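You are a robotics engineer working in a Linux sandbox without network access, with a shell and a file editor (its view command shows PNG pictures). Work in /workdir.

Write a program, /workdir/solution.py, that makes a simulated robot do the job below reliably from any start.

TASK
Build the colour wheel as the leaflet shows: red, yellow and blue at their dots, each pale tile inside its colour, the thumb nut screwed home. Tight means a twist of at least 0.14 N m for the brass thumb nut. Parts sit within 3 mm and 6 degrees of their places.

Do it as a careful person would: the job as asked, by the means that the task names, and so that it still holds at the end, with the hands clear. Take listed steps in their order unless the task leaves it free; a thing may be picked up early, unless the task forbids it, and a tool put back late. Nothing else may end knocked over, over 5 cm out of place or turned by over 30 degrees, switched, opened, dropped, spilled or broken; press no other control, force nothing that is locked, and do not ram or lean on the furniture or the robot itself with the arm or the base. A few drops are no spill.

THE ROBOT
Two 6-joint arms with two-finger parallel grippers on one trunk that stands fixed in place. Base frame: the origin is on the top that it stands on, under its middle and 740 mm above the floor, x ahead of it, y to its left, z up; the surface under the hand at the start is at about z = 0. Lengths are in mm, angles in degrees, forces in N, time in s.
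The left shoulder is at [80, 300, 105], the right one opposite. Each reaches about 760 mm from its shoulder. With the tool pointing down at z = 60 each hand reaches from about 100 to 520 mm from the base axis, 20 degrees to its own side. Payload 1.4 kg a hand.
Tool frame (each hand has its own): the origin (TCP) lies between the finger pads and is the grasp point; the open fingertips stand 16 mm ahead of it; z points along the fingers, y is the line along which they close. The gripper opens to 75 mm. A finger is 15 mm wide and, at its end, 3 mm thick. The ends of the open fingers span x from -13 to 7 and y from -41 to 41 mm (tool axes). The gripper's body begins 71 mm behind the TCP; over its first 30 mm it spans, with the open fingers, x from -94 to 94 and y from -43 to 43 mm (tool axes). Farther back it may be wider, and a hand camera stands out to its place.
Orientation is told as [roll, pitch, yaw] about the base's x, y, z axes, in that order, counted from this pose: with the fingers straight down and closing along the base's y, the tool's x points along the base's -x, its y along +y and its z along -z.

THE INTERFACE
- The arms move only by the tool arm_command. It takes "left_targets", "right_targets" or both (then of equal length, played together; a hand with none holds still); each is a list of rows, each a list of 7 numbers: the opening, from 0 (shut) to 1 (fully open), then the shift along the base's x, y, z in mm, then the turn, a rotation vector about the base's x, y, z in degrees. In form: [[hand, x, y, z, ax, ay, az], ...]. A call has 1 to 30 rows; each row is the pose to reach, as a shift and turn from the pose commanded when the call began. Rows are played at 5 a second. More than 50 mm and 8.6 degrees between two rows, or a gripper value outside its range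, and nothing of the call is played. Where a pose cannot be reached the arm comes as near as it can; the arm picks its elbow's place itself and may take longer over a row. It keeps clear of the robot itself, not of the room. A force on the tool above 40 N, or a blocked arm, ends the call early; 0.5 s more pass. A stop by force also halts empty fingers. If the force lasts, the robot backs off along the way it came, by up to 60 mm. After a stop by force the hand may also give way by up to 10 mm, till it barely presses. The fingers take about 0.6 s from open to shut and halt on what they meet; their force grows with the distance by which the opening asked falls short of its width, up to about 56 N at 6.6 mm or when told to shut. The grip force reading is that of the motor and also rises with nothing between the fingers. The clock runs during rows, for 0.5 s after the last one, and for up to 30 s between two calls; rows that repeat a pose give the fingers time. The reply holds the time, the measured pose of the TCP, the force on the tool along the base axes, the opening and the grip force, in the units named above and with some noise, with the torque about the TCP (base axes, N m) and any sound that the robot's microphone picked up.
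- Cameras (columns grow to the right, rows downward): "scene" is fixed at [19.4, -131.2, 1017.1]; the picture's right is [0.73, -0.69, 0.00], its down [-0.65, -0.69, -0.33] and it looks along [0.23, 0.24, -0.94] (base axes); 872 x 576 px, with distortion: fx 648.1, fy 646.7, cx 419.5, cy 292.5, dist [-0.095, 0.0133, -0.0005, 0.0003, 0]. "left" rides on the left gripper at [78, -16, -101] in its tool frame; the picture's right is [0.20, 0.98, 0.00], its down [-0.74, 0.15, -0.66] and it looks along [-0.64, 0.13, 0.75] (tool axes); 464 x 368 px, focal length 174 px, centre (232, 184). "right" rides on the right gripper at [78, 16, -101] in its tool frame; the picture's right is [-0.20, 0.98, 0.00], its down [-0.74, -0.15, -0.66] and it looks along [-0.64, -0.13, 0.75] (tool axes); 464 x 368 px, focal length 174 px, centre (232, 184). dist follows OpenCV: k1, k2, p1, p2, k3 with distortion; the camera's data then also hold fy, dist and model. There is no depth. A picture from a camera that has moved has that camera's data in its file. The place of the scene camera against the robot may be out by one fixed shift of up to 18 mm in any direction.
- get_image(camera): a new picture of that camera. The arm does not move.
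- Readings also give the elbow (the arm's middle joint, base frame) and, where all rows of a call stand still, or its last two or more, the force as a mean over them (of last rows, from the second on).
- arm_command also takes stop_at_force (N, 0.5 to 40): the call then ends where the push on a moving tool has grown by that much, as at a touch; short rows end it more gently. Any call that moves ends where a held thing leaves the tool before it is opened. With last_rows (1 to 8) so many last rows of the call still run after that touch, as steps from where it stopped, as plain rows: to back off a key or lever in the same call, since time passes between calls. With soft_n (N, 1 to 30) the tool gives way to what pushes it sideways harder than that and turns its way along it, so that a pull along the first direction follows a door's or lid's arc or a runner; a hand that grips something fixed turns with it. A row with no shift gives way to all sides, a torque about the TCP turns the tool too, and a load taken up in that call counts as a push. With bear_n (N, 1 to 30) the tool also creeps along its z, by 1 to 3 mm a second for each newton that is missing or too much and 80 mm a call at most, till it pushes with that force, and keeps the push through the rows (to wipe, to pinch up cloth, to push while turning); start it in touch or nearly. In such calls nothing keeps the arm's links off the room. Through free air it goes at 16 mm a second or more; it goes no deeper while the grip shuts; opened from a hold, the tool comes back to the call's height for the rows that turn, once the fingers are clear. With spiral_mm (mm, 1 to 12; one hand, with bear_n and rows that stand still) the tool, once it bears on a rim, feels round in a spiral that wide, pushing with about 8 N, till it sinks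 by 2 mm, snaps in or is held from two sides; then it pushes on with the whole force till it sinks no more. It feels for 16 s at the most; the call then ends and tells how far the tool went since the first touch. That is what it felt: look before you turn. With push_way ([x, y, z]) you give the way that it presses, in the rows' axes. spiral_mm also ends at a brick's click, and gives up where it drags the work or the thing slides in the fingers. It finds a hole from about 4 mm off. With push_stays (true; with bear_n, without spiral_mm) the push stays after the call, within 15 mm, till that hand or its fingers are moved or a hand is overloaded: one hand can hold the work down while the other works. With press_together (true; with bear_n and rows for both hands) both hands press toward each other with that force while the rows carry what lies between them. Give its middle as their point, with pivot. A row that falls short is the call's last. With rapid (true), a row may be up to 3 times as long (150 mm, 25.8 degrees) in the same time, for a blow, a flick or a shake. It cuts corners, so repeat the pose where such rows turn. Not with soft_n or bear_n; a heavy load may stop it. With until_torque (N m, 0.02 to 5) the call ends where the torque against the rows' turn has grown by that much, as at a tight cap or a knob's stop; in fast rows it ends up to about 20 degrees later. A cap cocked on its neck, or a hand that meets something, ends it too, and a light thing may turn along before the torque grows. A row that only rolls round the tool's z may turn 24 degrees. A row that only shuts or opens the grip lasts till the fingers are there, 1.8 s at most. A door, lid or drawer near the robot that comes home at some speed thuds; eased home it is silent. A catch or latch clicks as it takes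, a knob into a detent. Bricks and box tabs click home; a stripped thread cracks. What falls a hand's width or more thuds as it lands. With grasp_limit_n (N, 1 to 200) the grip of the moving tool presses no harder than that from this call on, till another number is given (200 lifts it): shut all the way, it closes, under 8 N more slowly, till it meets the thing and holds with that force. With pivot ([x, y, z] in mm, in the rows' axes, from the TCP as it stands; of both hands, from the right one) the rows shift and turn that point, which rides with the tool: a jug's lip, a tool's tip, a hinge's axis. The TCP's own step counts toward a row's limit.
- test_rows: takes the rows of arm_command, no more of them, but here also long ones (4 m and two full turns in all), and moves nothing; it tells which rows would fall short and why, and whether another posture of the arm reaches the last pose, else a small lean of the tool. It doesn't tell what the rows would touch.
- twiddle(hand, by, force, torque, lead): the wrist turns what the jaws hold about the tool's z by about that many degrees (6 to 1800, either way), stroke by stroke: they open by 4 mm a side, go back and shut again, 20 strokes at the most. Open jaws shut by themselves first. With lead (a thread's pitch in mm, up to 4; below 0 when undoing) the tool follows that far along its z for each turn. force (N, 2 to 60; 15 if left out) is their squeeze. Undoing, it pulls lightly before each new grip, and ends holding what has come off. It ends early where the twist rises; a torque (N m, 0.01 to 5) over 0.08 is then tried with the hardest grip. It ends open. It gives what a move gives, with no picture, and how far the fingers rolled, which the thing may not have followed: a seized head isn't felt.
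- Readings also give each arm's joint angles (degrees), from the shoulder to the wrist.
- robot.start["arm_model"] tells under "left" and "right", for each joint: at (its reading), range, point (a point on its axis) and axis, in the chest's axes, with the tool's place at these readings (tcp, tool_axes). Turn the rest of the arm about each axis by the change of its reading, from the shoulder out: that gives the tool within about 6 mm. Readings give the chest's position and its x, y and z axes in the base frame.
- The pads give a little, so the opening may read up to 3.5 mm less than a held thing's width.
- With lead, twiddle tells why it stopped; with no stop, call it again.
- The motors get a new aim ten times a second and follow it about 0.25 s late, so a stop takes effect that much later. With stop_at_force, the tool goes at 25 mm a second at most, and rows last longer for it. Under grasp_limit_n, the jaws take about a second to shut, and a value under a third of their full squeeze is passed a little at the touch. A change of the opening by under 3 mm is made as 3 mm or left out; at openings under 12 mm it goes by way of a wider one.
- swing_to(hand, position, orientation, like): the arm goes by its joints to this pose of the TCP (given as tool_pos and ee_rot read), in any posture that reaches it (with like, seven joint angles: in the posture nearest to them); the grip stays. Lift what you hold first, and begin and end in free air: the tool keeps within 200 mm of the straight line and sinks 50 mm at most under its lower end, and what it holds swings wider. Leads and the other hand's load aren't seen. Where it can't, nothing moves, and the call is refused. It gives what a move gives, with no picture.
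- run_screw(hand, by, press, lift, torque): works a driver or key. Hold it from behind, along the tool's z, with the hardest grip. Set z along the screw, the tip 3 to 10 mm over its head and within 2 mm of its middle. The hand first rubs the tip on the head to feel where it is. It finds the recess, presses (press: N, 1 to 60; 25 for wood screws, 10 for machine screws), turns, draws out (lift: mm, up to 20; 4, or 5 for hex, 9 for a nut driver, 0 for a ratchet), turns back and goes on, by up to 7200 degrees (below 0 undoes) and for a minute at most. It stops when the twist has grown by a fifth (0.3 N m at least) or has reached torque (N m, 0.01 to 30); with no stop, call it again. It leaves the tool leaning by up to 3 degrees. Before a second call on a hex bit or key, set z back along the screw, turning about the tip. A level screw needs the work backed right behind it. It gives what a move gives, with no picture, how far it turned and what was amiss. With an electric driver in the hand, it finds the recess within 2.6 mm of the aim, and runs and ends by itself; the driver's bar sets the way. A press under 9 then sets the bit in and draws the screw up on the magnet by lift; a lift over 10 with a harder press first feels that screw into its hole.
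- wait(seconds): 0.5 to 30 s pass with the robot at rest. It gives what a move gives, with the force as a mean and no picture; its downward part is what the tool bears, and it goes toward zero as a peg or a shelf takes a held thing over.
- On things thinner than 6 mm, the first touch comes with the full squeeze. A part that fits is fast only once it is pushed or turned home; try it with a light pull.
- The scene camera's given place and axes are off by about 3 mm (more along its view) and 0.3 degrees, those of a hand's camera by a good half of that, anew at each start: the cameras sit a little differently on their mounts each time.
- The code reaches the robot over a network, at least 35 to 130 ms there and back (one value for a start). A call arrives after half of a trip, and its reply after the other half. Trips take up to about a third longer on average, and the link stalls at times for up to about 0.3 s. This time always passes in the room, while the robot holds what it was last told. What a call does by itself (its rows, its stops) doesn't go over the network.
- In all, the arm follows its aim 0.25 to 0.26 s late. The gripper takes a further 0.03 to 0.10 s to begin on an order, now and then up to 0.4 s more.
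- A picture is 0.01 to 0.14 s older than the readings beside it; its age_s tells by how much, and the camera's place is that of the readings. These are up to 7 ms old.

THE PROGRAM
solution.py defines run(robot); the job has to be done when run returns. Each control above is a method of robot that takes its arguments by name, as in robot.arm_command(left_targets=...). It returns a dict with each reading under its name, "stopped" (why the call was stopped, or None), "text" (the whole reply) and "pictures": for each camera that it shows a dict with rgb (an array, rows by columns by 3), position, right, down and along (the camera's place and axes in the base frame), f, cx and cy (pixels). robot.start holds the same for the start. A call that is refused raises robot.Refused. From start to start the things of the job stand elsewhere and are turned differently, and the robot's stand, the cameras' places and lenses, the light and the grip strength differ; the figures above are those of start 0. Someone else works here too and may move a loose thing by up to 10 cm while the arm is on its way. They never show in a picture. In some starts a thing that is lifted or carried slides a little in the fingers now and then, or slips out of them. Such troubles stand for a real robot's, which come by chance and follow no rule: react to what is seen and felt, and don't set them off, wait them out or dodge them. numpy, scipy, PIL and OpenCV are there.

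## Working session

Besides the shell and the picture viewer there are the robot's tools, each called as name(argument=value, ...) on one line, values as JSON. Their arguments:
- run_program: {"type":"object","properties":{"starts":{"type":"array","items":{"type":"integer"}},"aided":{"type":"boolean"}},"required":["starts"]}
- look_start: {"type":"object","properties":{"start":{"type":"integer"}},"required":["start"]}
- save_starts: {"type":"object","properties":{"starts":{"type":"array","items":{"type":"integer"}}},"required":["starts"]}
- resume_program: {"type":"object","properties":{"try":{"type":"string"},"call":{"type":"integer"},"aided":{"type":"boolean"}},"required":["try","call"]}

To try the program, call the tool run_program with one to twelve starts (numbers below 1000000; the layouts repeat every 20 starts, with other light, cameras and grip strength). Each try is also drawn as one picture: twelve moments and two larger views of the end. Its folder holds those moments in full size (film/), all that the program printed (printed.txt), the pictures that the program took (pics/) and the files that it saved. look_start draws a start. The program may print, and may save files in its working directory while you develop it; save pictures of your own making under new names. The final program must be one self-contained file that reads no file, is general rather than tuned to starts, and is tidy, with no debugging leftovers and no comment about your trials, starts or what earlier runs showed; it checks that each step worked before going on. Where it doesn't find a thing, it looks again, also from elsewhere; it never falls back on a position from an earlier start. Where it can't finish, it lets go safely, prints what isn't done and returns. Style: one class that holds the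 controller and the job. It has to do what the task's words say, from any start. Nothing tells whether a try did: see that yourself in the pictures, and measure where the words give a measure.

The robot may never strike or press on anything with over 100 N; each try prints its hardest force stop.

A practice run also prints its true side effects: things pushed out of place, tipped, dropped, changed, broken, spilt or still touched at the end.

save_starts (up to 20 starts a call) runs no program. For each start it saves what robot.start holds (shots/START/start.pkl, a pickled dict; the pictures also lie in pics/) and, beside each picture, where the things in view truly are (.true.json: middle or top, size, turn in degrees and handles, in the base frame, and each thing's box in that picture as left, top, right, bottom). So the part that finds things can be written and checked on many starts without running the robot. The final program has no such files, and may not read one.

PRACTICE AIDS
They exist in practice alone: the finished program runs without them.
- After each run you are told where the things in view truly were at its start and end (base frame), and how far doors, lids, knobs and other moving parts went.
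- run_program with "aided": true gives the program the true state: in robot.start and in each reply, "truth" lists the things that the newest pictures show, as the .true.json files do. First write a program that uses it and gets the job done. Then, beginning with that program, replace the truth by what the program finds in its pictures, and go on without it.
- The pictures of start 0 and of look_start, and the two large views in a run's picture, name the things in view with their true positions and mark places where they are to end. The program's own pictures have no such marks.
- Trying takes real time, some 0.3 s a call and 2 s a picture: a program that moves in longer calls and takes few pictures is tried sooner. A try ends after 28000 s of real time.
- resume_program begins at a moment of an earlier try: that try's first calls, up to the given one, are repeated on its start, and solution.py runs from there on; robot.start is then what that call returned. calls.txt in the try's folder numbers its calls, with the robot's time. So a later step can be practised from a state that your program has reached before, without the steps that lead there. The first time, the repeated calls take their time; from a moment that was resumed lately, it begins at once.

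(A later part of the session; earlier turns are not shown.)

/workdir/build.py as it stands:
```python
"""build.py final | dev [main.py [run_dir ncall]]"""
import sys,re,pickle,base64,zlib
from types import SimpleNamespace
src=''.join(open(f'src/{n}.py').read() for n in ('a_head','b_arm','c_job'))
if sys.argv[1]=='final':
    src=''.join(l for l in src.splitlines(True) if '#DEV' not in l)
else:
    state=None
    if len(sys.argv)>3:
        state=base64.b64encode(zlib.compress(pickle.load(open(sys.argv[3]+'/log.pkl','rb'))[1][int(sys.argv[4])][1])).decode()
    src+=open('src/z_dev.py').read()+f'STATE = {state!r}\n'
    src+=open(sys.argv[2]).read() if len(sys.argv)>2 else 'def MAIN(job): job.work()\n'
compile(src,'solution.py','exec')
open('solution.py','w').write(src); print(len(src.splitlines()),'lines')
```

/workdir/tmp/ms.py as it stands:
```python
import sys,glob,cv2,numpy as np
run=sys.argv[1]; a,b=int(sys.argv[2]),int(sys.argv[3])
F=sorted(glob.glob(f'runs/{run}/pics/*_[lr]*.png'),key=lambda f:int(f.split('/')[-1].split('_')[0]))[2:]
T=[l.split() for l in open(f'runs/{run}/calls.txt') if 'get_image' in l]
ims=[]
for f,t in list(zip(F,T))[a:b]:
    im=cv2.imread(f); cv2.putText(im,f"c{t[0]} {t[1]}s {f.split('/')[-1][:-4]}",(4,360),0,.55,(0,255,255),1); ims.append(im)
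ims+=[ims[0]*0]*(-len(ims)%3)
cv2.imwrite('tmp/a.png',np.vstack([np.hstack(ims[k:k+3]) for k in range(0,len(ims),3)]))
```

run_program(starts=[60017,60102,60205,60306,60414,60500,60607,60708,60809,60910,61011,61104], aided=false)

```text
start 60017: the program ran to its end; ended at 1152 s after 529 calls; force stops 0; side effects: none; picture: runs/044_start60017/film.png
truly, at the start (base frame, mm): colour wheel board middle [250.0, 53.0, 34.0], turned -89.0 degrees; large red tile middle [293.0, -176.0, 18.0], turned -87.0 degrees; large orange tile middle [383.0, 366.0, 18.0], turned -101.0 degrees; large yellow tile middle [203.0, 364.0, 18.0], turned 81.0 degrees; large green tile middle [196.0, -166.0, 18.0], turned -101.0 degrees; large blue tile middle [289.0, 361.0, 18.0], turned -75.0 degrees; large purple tile middle [393.0, -186.0, 18.0], turned 91.0 degrees; small pale red tile middle [198.0, 243.0, 18.0], turned -59.0 degrees; small pale orange tile middle [255.0, -267.0, 18.0], turned 0.0 degrees; small pale yellow tile middle [325.0, -272.0, 18.0], turned -175.0 degrees; small pale green tile middle [330.0, 249.0, 18.0], turned -109.0 degrees; small pale blue tile middle [185.0, -261.0, 18.0], turned -25.0 degrees; small pale purple tile middle [265.0, 243.0, 18.0], turned 71.0 degrees; wooden spacer middle [399.0, 245.0, 16.0], turned -89.0 degrees; black pointer middle [235.0, -323.0, 11.0], turned -95.0 degrees; brass thumb nut middle [383.0, -316.0, 11.0], turned 85.0 degrees
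truly, at the end (base frame, mm): colour wheel board middle [250.0, 52.0, 34.0], turned -89.0 degrees; large red tile middle [325.0, 52.0, 25.0], turned -89.0 degrees; large orange tile middle [288.0, -11.0, 25.0], turned -149.0 degrees; large yellow tile middle [213.0, -13.0, 25.0], turned 151.0 degrees; large green tile middle [175.0, 51.0, 25.0], turned 91.0 degrees; large blue tile middle [212.0, 117.0, 25.0], turned 30.0 degrees; large purple tile middle [286.0, 117.0, 25.0], turned -29.0 degrees; small pale red tile middle [287.0, 53.0, 25.0], turned -90.0 degrees; small pale orange tile middle [269.0, 20.0, 25.0], turned -149.0 degrees; small pale yellow tile middle [231.0, 20.0, 25.0], turned 150.0 degrees; small pale green tile middle [213.0, 52.0, 25.0], turned 91.0 degrees; small pale blue tile middle [231.0, 83.0, 25.0], turned 31.0 degrees; small pale purple tile middle [268.0, 85.0, 25.0], turned -29.0 degrees; wooden spacer middle [249.0, 52.0, 31.0], turned -149.0 degrees; black pointer middle [250.0, 52.0, 50.0], turned 31.0 degrees; brass thumb nut middle [250.0, 52.0, 65.0], turned 176.0 degrees
The large blue tile needs another try.
The colour wheel is built and its nut is tight.

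start 60102: the program ran to its end; ended at 1187 s after 509 calls; force stops 0; side effects: none; picture: runs/044_start60102/film.png
truly, at the start (base frame, mm): colour wheel board middle [253.0, 106.0, 34.0], turned -94.0 degrees; large red tile middle [292.0, -143.0, 18.0], turned -75.0 degrees; large orange tile middle [381.0, 427.0, 18.0], turned -102.0 degrees; large yellow tile middle [201.0, 426.0, 18.0], turned 80.0 degrees; large green tile middle [195.0, -154.0, 18.0], turned -89.0 degrees; large blue tile middle [287.0, 422.0, 18.0], turned -76.0 degrees; large purple tile middle [393.0, -132.0, 18.0], turned 103.0 degrees; small pale red tile middle [194.0, 306.0, 18.0], turned -60.0 degrees; small pale orange tile middle [275.0, -241.0, 18.0], turned 12.0 degrees; small pale yellow tile middle [344.0, -230.0, 18.0], turned -163.0 degrees; small pale green tile middle [327.0, 310.0, 18.0], turned -110.0 degrees; small pale blue tile middle [205.0, -249.0, 18.0], turned -13.0 degrees; small pale purple tile middle [262.0, 305.0, 18.0], turned 70.0 degrees; wooden spacer middle [396.0, 306.0, 16.0], turned -90.0 degrees; black pointer middle [267.0, -299.0, 11.0], turned -83.0 degrees; brass thumb nut middle [410.0, -261.0, 11.0], turned 97.0 degrees
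truly, at the end (base frame, mm): colour wheel board middle [253.0, 106.0, 34.0], turned -94.0 degrees; large red tile middle [328.0, 101.0, 25.0], turned -94.0 degrees; large orange tile middle [286.0, 39.0, 25.0], turned -154.0 degrees; large yellow tile middle [212.0, 44.0, 25.0], turned 146.0 degrees; large green tile middle [179.0, 111.0, 25.0], turned 86.0 degrees; large blue tile middle [221.0, 174.0, 25.0], turned 26.0 degrees; large purple tile middle [295.0, 168.0, 25.0], turned -34.0 degrees; small pale red tile middle [290.0, 104.0, 25.0], turned -94.0 degrees; small pale orange tile middle [270.0, 73.0, 25.0], turned -154.0 degrees; small pale yellow tile middle [232.0, 75.0, 25.0], turned 146.0 degrees; small pale green tile middle [216.0, 108.0, 25.0], turned 86.0 degrees; small pale blue tile middle [237.0, 139.0, 25.0], turned 26.0 degrees; small pale purple tile middle [274.0, 137.0, 25.0], turned -34.0 degrees; wooden spacer middle [253.0, 106.0, 31.0], turned 57.0 degrees; black pointer middle [254.0, 106.0, 50.0], turned 27.0 degrees; brass thumb nut middle [253.0, 106.0, 65.0], turned 122.0 degrees
The colour wheel is built and its nut is tight.

start 60205: the program ran to its end; ended at 1304 s after 558 calls; force stops 0; side effects: none; picture: runs/044_start60205/film.png
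truly, at the start (base frame, mm): colour wheel board middle [270.0, 17.0, 34.0], turned -91.0 degrees; large red tile middle [313.0, -234.0, 18.0], turned 78.0 degrees; large orange tile middle [404.0, 331.0, 18.0], turned -102.0 degrees; large yellow tile middle [223.0, 331.0, 18.0], turned 80.0 degrees; large green tile middle [194.0, -222.0, 18.0], turned -98.0 degrees; large blue tile middle [310.0, 327.0, 18.0], turned -76.0 degrees; large purple tile middle [392.0, -231.0, 18.0], turned 94.0 degrees; small pale red tile middle [216.0, 211.0, 18.0], turned -60.0 degrees; small pale orange tile middle [259.0, -320.0, 18.0], turned 3.0 degrees; small pale yellow tile middle [329.0, -320.0, 18.0], turned -172.0 degrees; small pale green tile middle [349.0, 214.0, 18.0], turned -110.0 degrees; small pale blue tile middle [189.0, -318.0, 18.0], turned -22.0 degrees; small pale purple tile middle [284.0, 210.0, 18.0], turned 70.0 degrees; wooden spacer middle [418.0, 210.0, 16.0], turned -90.0 degrees; black pointer middle [242.0, -376.0, 11.0], turned -92.0 degrees; brass thumb nut middle [390.0, -361.0, 11.0], turned 88.0 degrees
truly, at the end (base frame, mm): colour wheel board middle [270.0, 16.0, 34.0], turned -91.0 degrees; large red tile middle [345.0, 16.0, 25.0], turned -91.0 degrees; large orange tile middle [306.0, -49.0, 25.0], turned -151.0 degrees; large yellow tile middle [232.0, -48.0, 25.0], turned 150.0 degrees; large green tile middle [195.0, 17.0, 25.0], turned 89.0 degrees; large blue tile middle [233.0, 81.0, 25.0], turned 30.0 degrees; large purple tile middle [308.0, 80.0, 25.0], turned -31.0 degrees; small pale red tile middle [307.0, 16.0, 25.0], turned -91.0 degrees; small pale orange tile middle [251.0, -16.0, 25.0], turned 150.0 degrees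; small pale yellow tile middle [288.0, -16.0, 25.0], turned -151.0 degrees; small pale green tile middle [233.0, 16.0, 25.0], turned 89.0 degrees; small pale blue tile middle [252.0, 49.0, 25.0], turned 29.0 degrees; small pale purple tile middle [289.0, 48.0, 25.0], turned -31.0 degrees; wooden spacer middle [270.0, 17.0, 31.0], turned -122.0 degrees; black pointer middle [270.0, 17.0, 50.0], turned 28.0 degrees; brass thumb nut middle [270.0, 16.0, 65.0], turned -32.0 degrees
The pale blue tile needs another try.
The colour wheel is built and its nut is tight.

start 60306: the program ran to its end; ended at 1058 s after 456 calls; force stops 0; side effects: none; picture: runs/044_start60306/film.png
truly, at the start (base frame, mm): colour wheel board middle [268.0, 48.0, 34.0], turned -97.0 degrees; large red tile middle [293.0, -188.0, 18.0], turned -81.0 degrees; large orange tile middle [404.0, 381.0, 18.0], turned -102.0 degrees; large yellow tile middle [223.0, 381.0, 18.0], turned 80.0 degrees; large green tile middle [195.0, -189.0, 18.0], turned -95.0 degrees; large blue tile middle [310.0, 377.0, 18.0], turned -76.0 degrees; large purple tile middle [394.0, -186.0, 18.0], turned 97.0 degrees; small pale red tile middle [216.0, 261.0, 18.0], turned -60.0 degrees; small pale orange tile middle [266.0, -283.0, 18.0], turned 6.0 degrees; small pale yellow tile middle [336.0, -279.0, 18.0], turned -169.0 degrees; small pale green tile middle [349.0, 264.0, 18.0], turned -110.0 degrees; small pale blue tile middle [196.0, -285.0, 18.0], turned -19.0 degrees; small pale purple tile middle [284.0, 260.0, 18.0], turned 70.0 degrees; wooden spacer middle [418.0, 260.0, 16.0], turned -90.0 degrees; black pointer middle [252.0, -340.0, 11.0], turned -89.0 degrees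; brass thumb nut middle [399.0, -317.0, 11.0], turned 91.0 degrees
truly, at the end (base frame, mm): colour wheel board middle [269.0, 48.0, 34.0], turned -97.0 degrees; large red tile middle [343.0, 38.0, 25.0], turned -97.0 degrees; large orange tile middle [298.0, -21.0, 25.0], turned -157.0 degrees; large yellow tile middle [224.0, -12.0, 25.0], turned 143.0 degrees; large green tile middle [195.0, 57.0, 25.0], turned 83.0 degrees; large blue tile middle [240.0, 116.0, 25.0], turned 23.0 degrees; large purple tile middle [313.0, 107.0, 25.0], turned -37.0 degrees; small pale red tile middle [306.0, 44.0, 25.0], turned -97.0 degrees; small pale orange tile middle [283.0, 14.0, 25.0], turned -157.0 degrees; small pale yellow tile middle [246.0, 18.0, 25.0], turned 143.0 degrees; small pale green tile middle [232.0, 52.0, 25.0], turned 83.0 degrees; small pale blue tile middle [255.0, 82.0, 25.0], turned 23.0 degrees; small pale purple tile middle [291.0, 78.0, 25.0], turned -38.0 degrees; wooden spacer middle [269.0, 48.0, 31.0], turned -127.0 degrees; black pointer middle [269.0, 47.0, 50.0], turned 23.0 degrees; brass thumb nut middle [269.0, 48.0, 65.0], turned 144.0 degrees
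The colour wheel is built and its nut is tight.

start 60414: the program ran to its end; ended at 1122 s after 518 calls; force stops 0; side effects: none; picture: runs/044_start60414/film.png
truly, at the start (base frame, mm): colour wheel board middle [294.0, -2.0, 34.0], turned -83.0 degrees; large red tile middle [297.0, -224.0, 18.0], turned -83.0 degrees; large orange tile middle [404.0, 331.0, 18.0], turned -102.0 degrees; large yellow tile middle [223.0, 331.0, 18.0], turned 80.0 degrees; large green tile middle [199.0, -222.0, 18.0], turned -97.0 degrees; large blue tile middle [310.0, 327.0, 18.0], turned -76.0 degrees; large purple tile middle [398.0, -227.0, 18.0], turned 95.0 degrees; small pale red tile middle [216.0, 211.0, 18.0], turned -60.0 degrees; small pale orange tile middle [266.0, -318.0, 18.0], turned 4.0 degrees; small pale yellow tile middle [336.0, -317.0, 18.0], turned -171.0 degrees; small pale green tile middle [349.0, 214.0, 18.0], turned -110.0 degrees; small pale blue tile middle [196.0, -317.0, 18.0], turned -21.0 degrees; small pale purple tile middle [284.0, 210.0, 18.0], turned 70.0 degrees; wooden spacer middle [418.0, 210.0, 16.0], turned -90.0 degrees; black pointer middle [250.0, -375.0, 11.0], turned -91.0 degrees; brass thumb nut middle [397.0, -357.0, 11.0], turned 89.0 degrees
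truly, at the end (base frame, mm): colour wheel board middle [294.0, -2.0, 34.0], turned -83.0 degrees; large red tile middle [369.0, 6.0, 25.0], turned -83.0 degrees; large orange tile middle [339.0, -62.0, 25.0], turned -144.0 degrees; large yellow tile middle [265.0, -71.0, 25.0], turned 157.0 degrees; large green tile middle [220.0, -11.0, 25.0], turned 97.0 degrees; large blue tile middle [250.0, 58.0, 25.0], turned 37.0 degrees; large purple tile middle [324.0, 66.0, 25.0], turned -23.0 degrees; small pale red tile middle [331.0, 2.0, 25.0], turned -84.0 degrees; small pale orange tile middle [317.0, -32.0, 25.0], turned -143.0 degrees; small pale yellow tile middle [280.0, -36.0, 25.0], turned 157.0 degrees; small pale green tile middle [257.0, -6.0, 25.0], turned 97.0 degrees; small pale blue tile middle [272.0, 27.0, 25.0], turned 37.0 degrees; small pale purple tile middle [309.0, 32.0, 25.0], turned -23.0 degrees; wooden spacer middle [294.0, -2.0, 31.0], turned 67.0 degrees; black pointer middle [294.0, -3.0, 50.0], turned -143.0 degrees; brass thumb nut middle [294.0, -2.0, 65.0], turned 126.0 degrees
The colour wheel is built and its nut is tight.

start 60500: the program ran to its end; ended at 1401 s after 597 calls; force stops 0; side effects: none; picture: runs/044_start60500/film.png
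truly, at the start (base frame, mm): colour wheel board middle [374.0, 117.0, 34.0], turned -89.0 degrees; large red tile middle [356.0, -140.0, 18.0], turned -86.0 degrees; large orange tile middle [454.0, 431.0, 18.0], turned -102.0 degrees; large yellow tile middle [273.0, 431.0, 18.0], turned 80.0 degrees; large green tile middle [258.0, -132.0, 18.0], turned -100.0 degrees; large blue tile middle [360.0, 427.0, 18.0], turned -76.0 degrees; large purple tile middle [456.0, -149.0, 18.0], turned 92.0 degrees; small pale red tile middle [266.0, 311.0, 18.0], turned -60.0 degrees; small pale orange tile middle [319.0, -233.0, 18.0], turned 1.0 degrees; small pale yellow tile middle [389.0, -236.0, 18.0], turned -174.0 degrees; small pale green tile middle [399.0, 314.0, 18.0], turned -110.0 degrees; small pale blue tile middle [249.0, -227.0, 18.0], turned -24.0 degrees; small pale purple tile middle [334.0, 310.0, 18.0], turned 70.0 degrees; wooden spacer middle [468.0, 310.0, 16.0], turned -90.0 degrees; black pointer middle [300.0, -288.0, 11.0], turned -94.0 degrees; brass thumb nut middle [448.0, -279.0, 11.0], turned 86.0 degrees
truly, at the end (base frame, mm): colour wheel board middle [373.0, 118.0, 34.0], turned -89.0 degrees; large red tile middle [447.0, 119.0, 25.0], turned -89.0 degrees; large orange tile middle [411.0, 54.0, 25.0], turned -149.0 degrees; large yellow tile middle [336.0, 52.0, 25.0], turned 151.0 degrees; large green tile middle [298.0, 116.0, 25.0], turned 91.0 degrees; large blue tile middle [335.0, 182.0, 25.0], turned 31.0 degrees; large purple tile middle [409.0, 183.0, 25.0], turned -29.0 degrees; small pale red tile middle [409.0, 118.0, 25.0], turned -89.0 degrees; small pale orange tile middle [391.0, 86.0, 25.0], turned -150.0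 degrees; small pale yellow tile middle [354.0, 86.0, 25.0], turned 151.0 degrees; small pale green tile middle [336.0, 118.0, 25.0], turned 91.0 degrees; small pale blue tile middle [353.0, 150.0, 25.0], turned 31.0 degrees; small pale purple tile middle [391.0, 150.0, 25.0], turned -29.0 degrees; wooden spacer middle [372.0, 118.0, 31.0], turned 31.0 degrees; black pointer middle [373.0, 118.0, 50.0], turned 31.0 degrees; brass thumb nut middle [373.0, 118.0, 65.0], turned 177.0 degrees
The pale red tile needs another try.
The colour wheel is built and its nut is tight.

start 60607: the program ran to its end; ended at 1246 s after 539 calls; force stops 0; side effects: none; picture: runs/044_start60607/film.png
truly, at the start (base frame, mm): colour wheel board middle [331.0, -102.0, 34.0], turned -97.0 degrees; large red tile middle [353.0, -332.0, 18.0], turned -84.0 degrees; large orange tile middle [446.0, 226.0, 18.0], turned -104.0 degrees; large yellow tile middle [266.0, 234.0, 18.0], turned 78.0 degrees; large green tile middle [255.0, -328.0, 18.0], turned -98.0 degrees; large blue tile middle [354.0, 214.0, 18.0], turned -129.0 degrees; large purple tile middle [454.0, -337.0, 18.0], turned 94.0 degrees; small pale orange tile middle [320.0, -426.0, 18.0], turned 3.0 degrees; small pale yellow tile middle [390.0, -426.0, 18.0], turned -172.0 degrees; small pale green tile middle [387.0, 112.0, 18.0], turned -112.0 degrees; small pale blue tile middle [250.0, -423.0, 18.0], turned -22.0 degrees; small pale purple tile middle [321.0, 110.0, 18.0], turned 68.0 degrees; wooden spacer middle [455.0, 105.0, 16.0], turned -92.0 degrees; black pointer middle [303.0, -482.0, 11.0], turned -92.0 degrees; brass thumb nut middle [450.0, -467.0, 11.0], turned 88.0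 degrees; tile and pointer tray middle [351.0, -392.0, 7.0], turned -92.0 degrees
truly, at the end (base frame, mm): colour wheel board middle [331.0, -102.0, 34.0], turned -97.0 degrees; large red tile middle [405.0, -112.0, 25.0], turned -97.0 degrees; large orange tile middle [360.0, -172.0, 25.0], turned -157.0 degrees; large yellow tile middle [286.0, -161.0, 25.0], turned 143.0 degrees; large green tile middle [257.0, -93.0, 25.0], turned 83.0 degrees; large blue tile middle [303.0, -33.0, 25.0], turned 23.0 degrees; large purple tile middle [376.0, -43.0, 25.0], turned -38.0 degrees; small pale red tile middle [368.0, -107.0, 25.0], turned -97.0 degrees; small pale orange tile middle [345.0, -137.0, 25.0], turned -157.0 degrees; small pale yellow tile middle [309.0, -132.0, 25.0], turned 143.0 degrees; small pale green tile middle [294.0, -97.0, 25.0], turned 83.0 degrees; small pale blue tile middle [317.0, -68.0, 25.0], turned 23.0 degrees; small pale purple tile middle [353.0, -72.0, 25.0], turned -37.0 degrees; wooden spacer middle [331.0, -102.0, 31.0], turned -147.0 degrees; black pointer middle [331.0, -102.0, 50.0], turned -157.0 degrees; brass thumb nut middle [331.0, -102.0, 65.0], turned 141.0 degrees
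The spacer needs another try.
The colour wheel is built and its nut is tight.

start 60708: the program ran to its end; ended at 1155 s after 514 calls; force stops 0; side effects: none; picture: runs/044_start60708/film.png
truly, at the start (base frame, mm): colour wheel board middle [323.0, 88.0, 34.0], turned -90.0 degrees; large red tile middle [365.0, -120.0, 18.0], turned -82.0 degrees; large orange tile middle [444.0, 401.0, 18.0], turned -105.0 degrees; large yellow tile middle [264.0, 412.0, 18.0], turned 77.0 degrees; large green tile middle [267.0, -120.0, 18.0], turned -96.0 degrees; large blue tile middle [350.0, 403.0, 18.0], turned -79.0 degrees; large purple tile middle [465.0, -122.0, 18.0], turned 96.0 degrees; small pale red tile middle [251.0, 292.0, 18.0], turned -63.0 degrees; small pale orange tile middle [335.0, -215.0, 18.0], turned 5.0 degrees; small pale yellow tile middle [405.0, -213.0, 18.0], turned -170.0 degrees; small pale green tile middle [383.0, 288.0, 18.0], turned -113.0 degrees; small pale blue tile middle [265.0, -215.0, 18.0], turned -20.0 degrees; small pale purple tile middle [318.0, 287.0, 18.0], turned 67.0 degrees; wooden spacer middle [452.0, 280.0, 16.0], turned -93.0 degrees; black pointer middle [320.0, -272.0, 11.0], turned -90.0 degrees; brass thumb nut middle [467.0, -252.0, 11.0], turned 90.0 degrees
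truly, at the end (base frame, mm): colour wheel board middle [323.0, 89.0, 34.0], turned -90.0 degrees; large red tile middle [397.0, 88.0, 25.0], turned -89.0 degrees; large orange tile middle [360.0, 24.0, 25.0], turned -150.0 degrees; large yellow tile middle [286.0, 24.0, 25.0], turned 150.0 degrees; large green tile middle [248.0, 88.0, 25.0], turned 90.0 degrees; large blue tile middle [286.0, 153.0, 25.0], turned 30.0 degrees; large purple tile middle [361.0, 153.0, 25.0], turned -30.0 degrees; small pale red tile middle [360.0, 89.0, 25.0], turned -90.0 degrees; small pale orange tile middle [342.0, 57.0, 25.0], turned -150.0 degrees; small pale yellow tile middle [304.0, 57.0, 25.0], turned 150.0 degrees; small pale green tile middle [287.0, 88.0, 25.0], turned 90.0 degrees; small pale blue tile middle [305.0, 120.0, 25.0], turned 30.0 degrees; small pale purple tile middle [342.0, 120.0, 25.0], turned -31.0 degrees; wooden spacer middle [323.0, 89.0, 31.0], turned 58.0 degrees; black pointer middle [323.0, 88.0, 50.0], turned -150.0 degrees; brass thumb nut middle [323.0, 89.0, 65.0], turned -60.0 degrees
The pale blue tile needs another try.
The colour wheel is built and its nut is tight.

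start 60809: the program ran to its end; ended at 1119 s after 519 calls; force stops 0; side effects: none; picture: runs/044_start60809/film.png
truly, at the start (base frame, mm): colour wheel board middle [358.0, -6.0, 34.0], turned -88.0 degrees; large red tile middle [348.0, -247.0, 18.0], turned -175.0 degrees; large orange tile middle [437.0, 319.0, 18.0], turned -103.0 degrees; large yellow tile middle [257.0, 322.0, 18.0], turned 79.0 degrees; large green tile middle [245.0, -213.0, 18.0], turned -101.0 degrees; large blue tile middle [343.0, 316.0, 18.0], turned -77.0 degrees; large purple tile middle [443.0, -232.0, 18.0], turned 91.0 degrees; small pale red tile middle [248.0, 202.0, 18.0], turned -61.0 degrees; small pale orange tile middle [305.0, -314.0, 18.0], turned 0.0 degrees; small pale yellow tile middle [375.0, -318.0, 18.0], turned -175.0 degrees; small pale green tile middle [381.0, 203.0, 18.0], turned -111.0 degrees; small pale blue tile middle [235.0, -308.0, 18.0], turned -25.0 degrees; small pale purple tile middle [316.0, 199.0, 18.0], turned 69.0 degrees; wooden spacer middle [450.0, 198.0, 16.0], turned -91.0 degrees; black pointer middle [286.0, -370.0, 11.0], turned -95.0 degrees; brass thumb nut middle [434.0, -362.0, 11.0], turned 85.0 degrees
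truly, at the end (base frame, mm): colour wheel board middle [358.0, -5.0, 34.0], turned -88.0 degrees; large red tile middle [432.0, -3.0, 25.0], turned -89.0 degrees; large orange tile middle [397.0, -68.0, 25.0], turned -148.0 degrees; large yellow tile middle [323.0, -70.0, 25.0], turned 152.0 degrees; large green tile middle [284.0, -7.0, 25.0], turned 91.0 degrees; large blue tile middle [319.0, 58.0, 25.0], turned 31.0 degrees; large purple tile middle [394.0, 60.0, 25.0], turned -28.0 degrees; small pale red tile middle [395.0, -4.0, 25.0], turned -89.0 degrees; small pale orange tile middle [377.0, -37.0, 25.0], turned -149.0 degrees; small pale yellow tile middle [341.0, -37.0, 25.0], turned 152.0 degrees; small pale green tile middle [322.0, -6.0, 25.0], turned 92.0 degrees; small pale blue tile middle [339.0, 26.0, 25.0], turned 31.0 degrees; small pale purple tile middle [376.0, 28.0, 25.0], turned -29.0 degrees; wooden spacer middle [358.0, -5.0, 31.0], turned -149.0 degrees; black pointer middle [358.0, -5.0, 50.0], turned -149.0 degrees; brass thumb nut middle [358.0, -5.0, 65.0], turned -34.0 degrees
The colour wheel is built and its nut is tight.

start 60910: the program ran to its end; ended at 1178 s after 500 calls; force stops 0; side effects: none; picture: runs/044_start60910/film.png
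truly, at the start (base frame, mm): colour wheel board middle [313.0, 4.0, 34.0], turned -86.0 degrees; large red tile middle [352.0, -242.0, 18.0], turned -87.0 degrees; large orange tile middle [454.0, 331.0, 18.0], turned -102.0 degrees; large yellow tile middle [273.0, 331.0, 18.0], turned 80.0 degrees; large green tile middle [254.0, -233.0, 18.0], turned -101.0 degrees; large blue tile middle [360.0, 327.0, 18.0], turned -76.0 degrees; large purple tile middle [452.0, -252.0, 18.0], turned 91.0 degrees; small pale red tile middle [266.0, 211.0, 18.0], turned -60.0 degrees; small pale orange tile middle [315.0, -334.0, 18.0], turned 0.0 degrees; small pale yellow tile middle [384.0, -338.0, 18.0], turned -175.0 degrees; small pale green tile middle [399.0, 214.0, 18.0], turned -110.0 degrees; small pale blue tile middle [245.0, -328.0, 18.0], turned -25.0 degrees; small pale purple tile middle [334.0, 210.0, 18.0], turned 70.0 degrees; wooden spacer middle [468.0, 210.0, 16.0], turned -90.0 degrees; black pointer middle [295.0, -390.0, 11.0], turned -95.0 degrees; brass thumb nut middle [443.0, -382.0, 11.0], turned 85.0 degrees
truly, at the end (base frame, mm): colour wheel board middle [312.0, 5.0, 34.0], turned -87.0 degrees; large red tile middle [387.0, 8.0, 25.0], turned -87.0 degrees; large orange tile middle [353.0, -57.0, 25.0], turned -146.0 degrees; large yellow tile middle [279.0, -62.0, 25.0], turned 153.0 degrees; large green tile middle [238.0, 1.0, 25.0], turned 93.0 degrees; large blue tile middle [272.0, 67.0, 25.0], turned 33.0 degrees; large purple tile middle [347.0, 72.0, 25.0], turned -27.0 degrees; small pale red tile middle [350.0, 7.0, 25.0], turned -87.0 degrees; small pale orange tile middle [332.0, -26.0, 25.0], turned -147.0 degrees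; small pale yellow tile middle [296.0, -28.0, 25.0], turned 153.0 degrees; small pale green tile middle [276.0, 3.0, 25.0], turned 94.0 degrees; small pale blue tile middle [292.0, 36.0, 25.0], turned 33.0 degrees; small pale purple tile middle [329.0, 38.0, 25.0], turned -27.0 degrees; wooden spacer middle [312.0, 5.0, 31.0], turned -147.0 degrees; black pointer middle [312.0, 5.0, 50.0], turned 33.0 degrees; brass thumb nut middle [312.0, 5.0, 65.0], turned -33.0 degrees
The colour wheel is built and its nut is tight.

start 61011: the program ran to its end; ended at 1171 s after 524 calls; force stops 0; side effects: none; picture: runs/044_start61011/film.png
truly, at the start (base frame, mm): colour wheel board middle [351.0, -52.0, 34.0], turned -85.0 degrees; large red tile middle [347.0, -283.0, 18.0], turned -81.0 degrees; large orange tile middle [440.0, 274.0, 18.0], turned -101.0 degrees; large yellow tile middle [260.0, 270.0, 18.0], turned 81.0 degrees; large green tile middle [249.0, -283.0, 18.0], turned -95.0 degrees; large blue tile middle [346.0, 268.0, 18.0], turned -75.0 degrees; large purple tile middle [448.0, -282.0, 18.0], turned 97.0 degrees; small pale red tile middle [255.0, 150.0, 18.0], turned -59.0 degrees; small pale orange tile middle [319.0, -378.0, 18.0], turned 6.0 degrees; small pale yellow tile middle [389.0, -375.0, 18.0], turned -169.0 degrees; small pale green tile middle [388.0, 156.0, 18.0], turned -109.0 degrees; small pale blue tile middle [249.0, -379.0, 18.0], turned -19.0 degrees; small pale purple tile middle [323.0, 150.0, 18.0], turned 71.0 degrees; wooden spacer middle [457.0, 154.0, 16.0], turned -89.0 degrees; black pointer middle [305.0, -435.0, 11.0], turned -89.0 degrees; brass thumb nut middle [452.0, -413.0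, 11.0], turned 91.0 degrees
truly, at the end (base frame, mm): colour wheel board middle [351.0, -51.0, 34.0], turned -86.0 degrees; large red tile middle [425.0, -46.0, 25.0], turned -86.0 degrees; large orange tile middle [392.0, -113.0, 25.0], turned -146.0 degrees; large yellow tile middle [318.0, -118.0, 25.0], turned 154.0 degrees; large green tile middle [276.0, -56.0, 25.0], turned 94.0 degrees; large blue tile middle [309.0, 11.0, 25.0], turned 34.0 degrees; large purple tile middle [383.0, 15.0, 25.0], turned -26.0 degrees; small pale red tile middle [387.0, -49.0, 25.0], turned -86.0 degrees; small pale orange tile middle [371.0, -83.0, 25.0], turned -146.0 degrees; small pale yellow tile middle [335.0, -84.0, 25.0], turned 154.0 degrees; small pale green tile middle [314.0, -54.0, 25.0], turned 94.0 degrees; small pale blue tile middle [330.0, -21.0, 25.0], turned 34.0 degrees; small pale purple tile middle [367.0, -18.0, 25.0], turned -26.0 degrees; wooden spacer middle [351.0, -51.0, 31.0], turned 34.0 degrees; black pointer middle [351.0, -52.0, 50.0], turned -147.0 degrees; brass thumb nut middle [351.0, -51.0, 65.0], turned 154.0 degrees
The large yellow tile needs another try.
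The large yellow tile needs another try.
The pale blue tile needs another try.
The pale purple tile needs another try.
The colour wheel is built and its nut is tight.

start 61104: the program ran to its end; ended at 1375 s after 586 calls; force stops 0; side effects: none; picture: runs/044_start61104/film.png
truly, at the start (base frame, mm): colour wheel board middle [349.0, 107.0, 34.0], turned -97.0 degrees; large red tile middle [350.0, -142.0, 18.0], turned -84.0 degrees; large orange tile middle [454.0, 431.0, 18.0], turned -102.0 degrees; large yellow tile middle [273.0, 431.0, 18.0], turned 80.0 degrees; large green tile middle [252.0, -138.0, 18.0], turned -98.0 degrees; large blue tile middle [360.0, 409.0, 18.0], turned 117.0 degrees; large purple tile middle [451.0, -147.0, 18.0], turned 94.0 degrees; small pale red tile middle [266.0, 311.0, 18.0], turned -60.0 degrees; small pale orange tile middle [317.0, -236.0, 18.0], turned 3.0 degrees; small pale yellow tile middle [387.0, -236.0, 18.0], turned -172.0 degrees; small pale green tile middle [399.0, 314.0, 18.0], turned -110.0 degrees; small pale blue tile middle [247.0, -233.0, 18.0], turned -22.0 degrees; small pale purple tile middle [334.0, 310.0, 18.0], turned 70.0 degrees; wooden spacer middle [468.0, 310.0, 16.0], turned -90.0 degrees; black pointer middle [300.0, -292.0, 11.0], turned -92.0 degrees; brass thumb nut middle [448.0, -277.0, 11.0], turned 88.0 degrees
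truly, at the end (base frame, mm): colour wheel board middle [349.0, 107.0, 34.0], turned -98.0 degrees; large red tile middle [422.0, 98.0, 25.0], turned -98.0 degrees; large orange tile middle [377.0, 39.0, 25.0], turned -157.0 degrees; large yellow tile middle [303.0, 48.0, 25.0], turned 142.0 degrees; large green tile middle [275.0, 117.0, 25.0], turned 82.0 degrees; large blue tile middle [320.0, 176.0, 25.0], turned 23.0 degrees; large purple tile middle [394.0, 167.0, 25.0], turned -38.0 degrees; small pale red tile middle [385.0, 103.0, 25.0], turned -97.0 degrees; small pale orange tile middle [363.0, 73.0, 25.0], turned -157.0 degrees; small pale yellow tile middle [326.0, 78.0, 25.0], turned 143.0 degrees; small pale green tile middle [312.0, 112.0, 25.0], turned 83.0 degrees; small pale blue tile middle [334.0, 142.0, 25.0], turned 22.0 degrees; small pale purple tile middle [372.0, 137.0, 25.0], turned -38.0 degrees; wooden spacer middle [349.0, 108.0, 31.0], turned 52.0 degrees; black pointer middle [349.0, 107.0, 50.0], turned -158.0 degrees; brass thumb nut middle [349.0, 107.0, 65.0], turned 171.0 degrees
The colour wheel is built and its nut is tight.
```

View /workdir/runs/044_start60205/film.png

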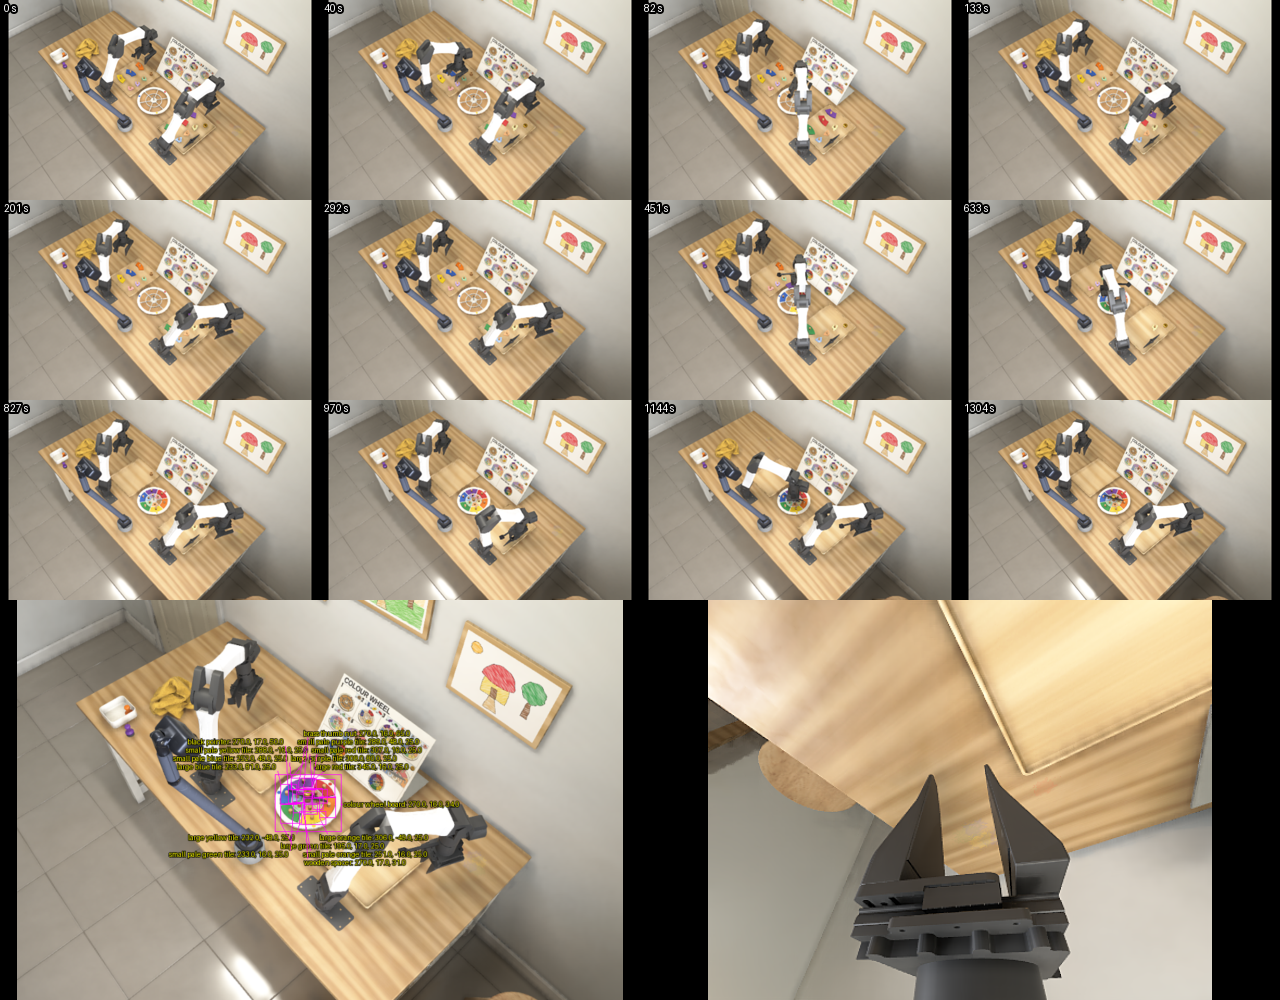

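```bash
cd /workdir && python3 tmp/ms.py 044_start60205 10 22 && grep -c get_image runs/044_start60205/calls.txt; ls runs/044_start60205/pics | wc -l; grep -n "DEV" src/c_job.py | head -60
```

```text
165
336
97:        self.log('call', 'arm_command', arm, {arm.side + '_targets': rows, **options})  #DEV
222:        self.log('view', arm, picture, SimpleNamespace(pose=tool @ true_mount(arm)))  #DEV
233:        self.note('board', fit.share, fit.count, fit.pose[:3, 3], turn_of(fit.pose) / DEG)  #DEV
234:        self.log('fit', None, fit)  #DEV
241:            self.note('BOARD LOST')  #DEV
254:        self.note('SEEK BOARD')  #DEV
294:        self.note('calib', arm.side, arm.errors[:6] / DEG, arm.errors[6:9], arm.errors[12:], 'worst', abs(result.fun[:-15]).max(), 'board', arm.board[:3, 3], yaw_of(arm.board) / DEG)  #DEV
316:            self.note('white', arm.white)  #DEV
361:            before = part.seen  #DEV
363:            if part.seen and before is not part.seen: self.log('fit', part.shape, part.seen); self.note('  saw', part.name, part.seen.worth, part.seen.pose[:3, 3], yaw_of(part.seen.pose) / DEG, part.seen.colours[0][0], misfits[k, choice[k]], 'SWAP' if before and gap(before.pose, part.seen.pose) > 22 else '')  #DEV
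379:        for fit in fits: self.note('  fallen?', _shape_name(fit.shape), fit.worth, fit.share, fit.pose[:3, 3], turn_of(fit.pose) / DEG, colour_misfit(part, fit.colours))  #DEV
381:        if part.seen: self.log('fit', part.seen.shape, part.seen)  #DEV
397:        for fit in fits: self.note('  posture?', _shape_name(fit.shape), fit.worth, merit(fit), fit.pose[:3, 3], turn_of(fit.pose) / DEG, colour_misfit(nut, fit.colours))  #DEV
400:        self.note('EXAMINED', _shape_name(nut.shape), nut.seen and nut.seen.pose[:3, 3], 'true', self.truth(nut, where))  #DEV
414:        self.note('SEARCH', part.name)  #DEV
504:        self.note('PLAN', part.name, move[0].side, 'cost', cost, 'yaw', yaw_of(move[1] @ DOWN) / DEG, 'lean', tilt_of(move[1]) / DEG, 'relay', deliver == self.set_down, move[2][:2, 3])  #DEV
520:                self.note('PLAN turn', arm.side, _shape_name(nut.shape), strain(arm, pose), yaw_of(pose) / DEG)  #DEV
526:        self.note('PLAN to turn', move[0].side, _shape_name(nut.shape), cost, move[2][:2, 3], yaw_of(move[2]) / DEG)  #DEV
542:        self.note('refit', fit.share, fit.count, offset_of(inverse(thing.pose) @ fit.pose)[:3], 'z', fit.pose[2, 3], 'tilt', tilt_of(fit.pose) / DEG, colour[0], colour_misfit(part, [colour]))  #DEV
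543:        self.log('fit', part.shape, fit)  #DEV
559:            self.note('MOVED', part.name)  #DEV
571:        self.note('NO APPROACH')  #DEV
581:            self.note('BLOCKED', felt - lying[2, 3])  #DEV
590:        self.note('shut', self.width(arm), 'touched', touched, 'z', lying[2, 3], 'seen', part.seen.pose[2, 3], 'off', (grasp @ self.taken)[:3, 3])  #DEV
598:                self.note('SIDES', [self.fit_held(arm, view, s).share for s in (NUT, OVERTURNED)], _shape_name(shape))  #DEV
616:            self.note('LOST', part.name, self.width(arm), pose[:3, 3])  #DEV
634:        loose = max((fit_edges(view, shape, tool @ pose_of((0, 0, dz)) @ self.grip, (2, 0.5, 5, 1, 8, 6), (6, 4, 2.5, 1.5, 1.5), tool @ self.taken, tool) for dz in (0, 5)), key=share_of)  #DEV
635:        self.log('fit', shape, fit)  #DEV
636:        self.note('grip', fit.share, fit.count, 'change', offset_of(inverse(tool @ self.taken) @ fit.pose) / [1, 1, 1, DEG, DEG, DEG], 'at', (inverse(tool) @ fit.pose)[:3, 3], 'loose', loose.share, (inverse(tool) @ loose.pose)[:3, 3], turn_of(inverse(tool) @ loose.pose @ inverse(self.taken)) / DEG, 'true', self.truth(self.held, fit.pose))  #DEV
687:            self.note('lineup', miss / [1, 1, 1, DEG, DEG, DEG])  #DEV
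696:        self.note('TIPPED', self.held.name, self.held_offset(arm, seat) / [1, 1, 1, DEG, DEG, DEG])  #DEV
707:        self.note('SLIPPED', self.held.name, top, self.held_offset(arm, seat) / [1, 1, 1, DEG, DEG, DEG])  #DEV
714:        self.note('LOWERED', self.held.name, self.held_offset(arm, seat) / [1, 1, 1, DEG, DEG, DEG])  #DEV
730:        self.note('PUT BACK', part.name)  #DEV
738:        self.log('fit', part.shape, fit)  #DEV
739:        self.note('seated', part.name, fit.share, fit.count, offset_of(inverse(arm.board @ part.seat) @ fit.pose) / [1, 1, 1, DEG, DEG, DEG], colour_misfit(part, [colour_of(view, part.shape, fit.pose)]), 'NOT SEATED' if fit.share <= 0.35 else '')  #DEV
764:        self.log('fit', NUT, fit)  #DEV
765:        self.note('NUT seen', fit.share, fit.count, (inverse(seat) @ fit.pose)[:3, 3])  #DEV
787:        self.note('nut turned', yaw_of(self.tool(arm) @ DOWN) / DEG, self.width(arm), self.reply[arm.side + '_force'], self.reply[arm.side + '_ft_torque'], (inverse(self.nut_hand(arm, yaws[-1], height)) @ self.tool(arm))[:3, 3])  #DEV
805:        self.note('NUT tight', tight, beyond, np.median(twists))  #DEV
811:        self.note('NUT stroke', arm.side, len(stroke))  #DEV
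820:            if last: self.checkpoint('tighten')  #DEV
863:        self.note('POINTER', fit.share, fit.count, offset_of(inverse(seat) @ fit.pose)[:3], yaw_of(inverse(seat) @ fit.pose) / DEG)  #DEV
884:            if part.placed: continue  #DEV
885:            self.checkpoint('before ' + part.name)  #DEV
887:        self.checkpoint('nut on')  #DEV
909:            self.note('FAIL', trouble)  #DEV
```

View /workdir/tmp/a.png

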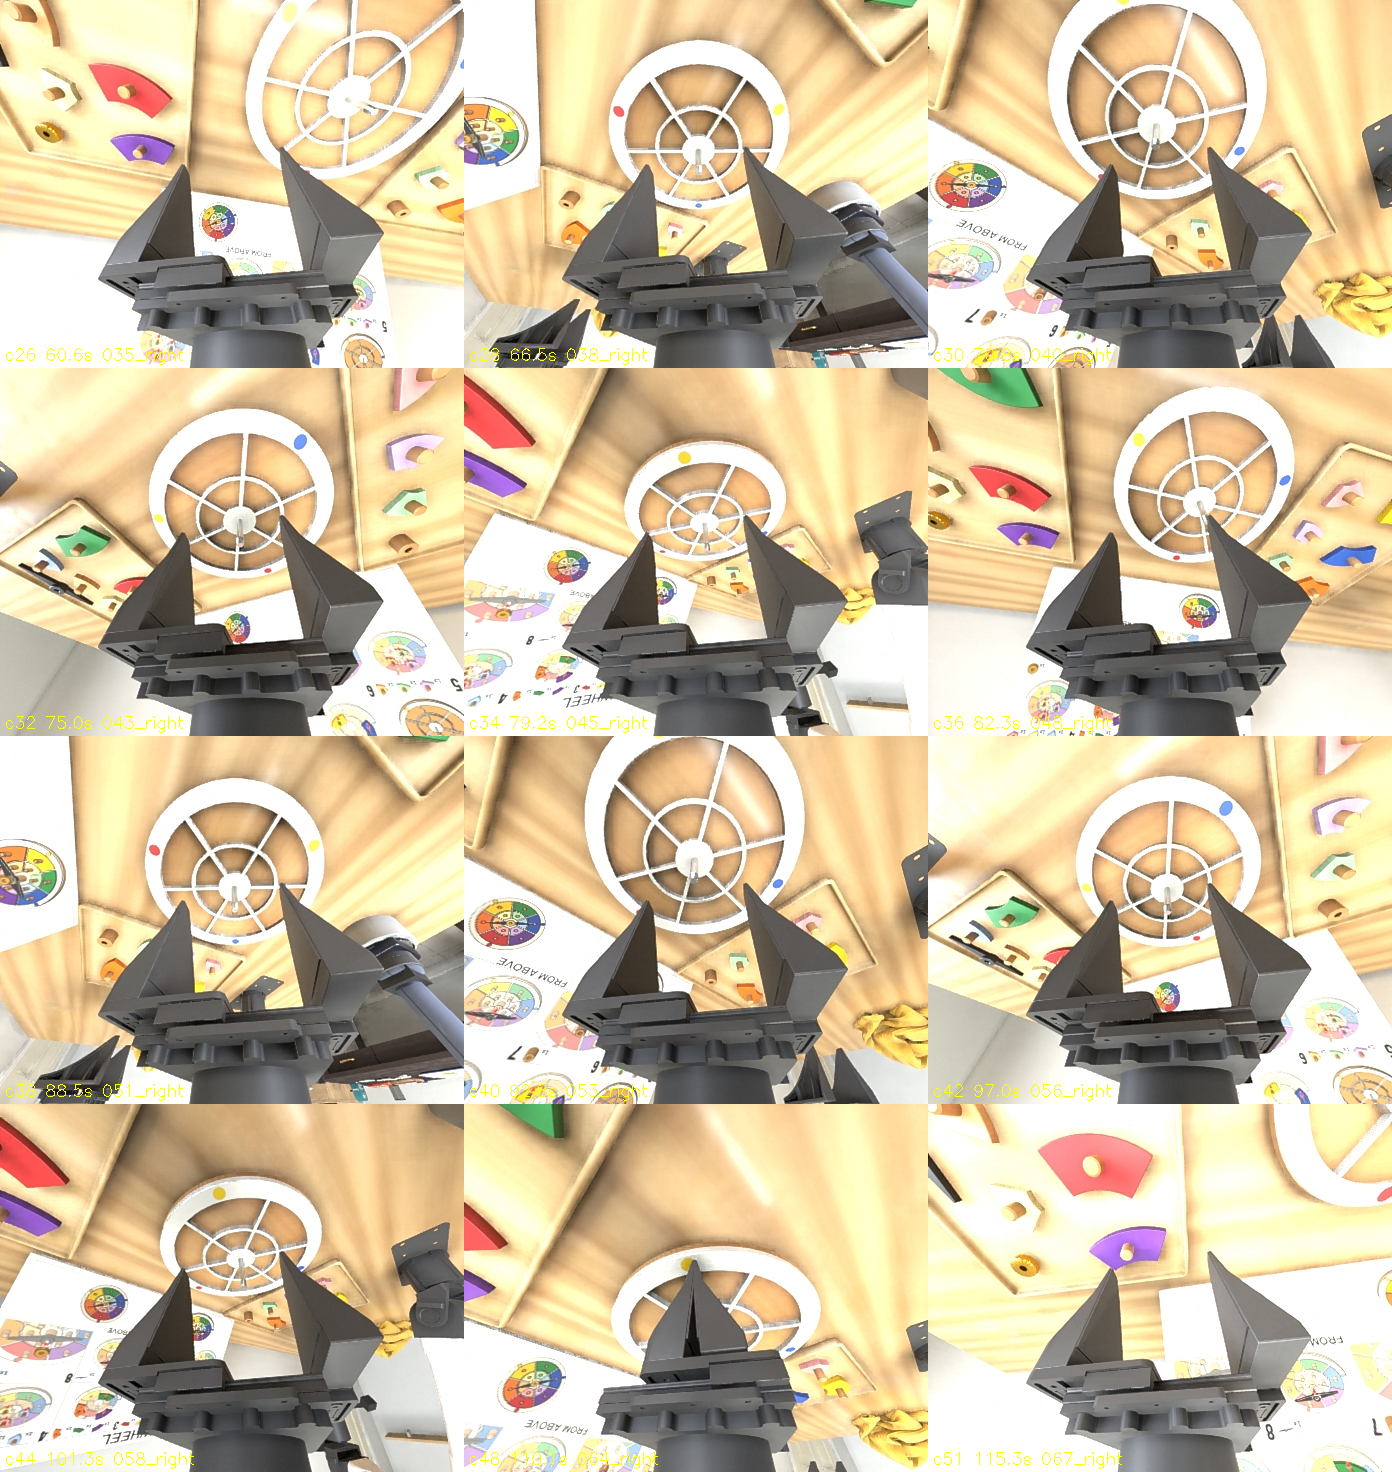

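```bash
cd /workdir && python3 tmp/ms.py 044_start60205 21 36 && cp tmp/a.png tmp/b.png && python3 build.py dev
```

```text
1639 lines
```

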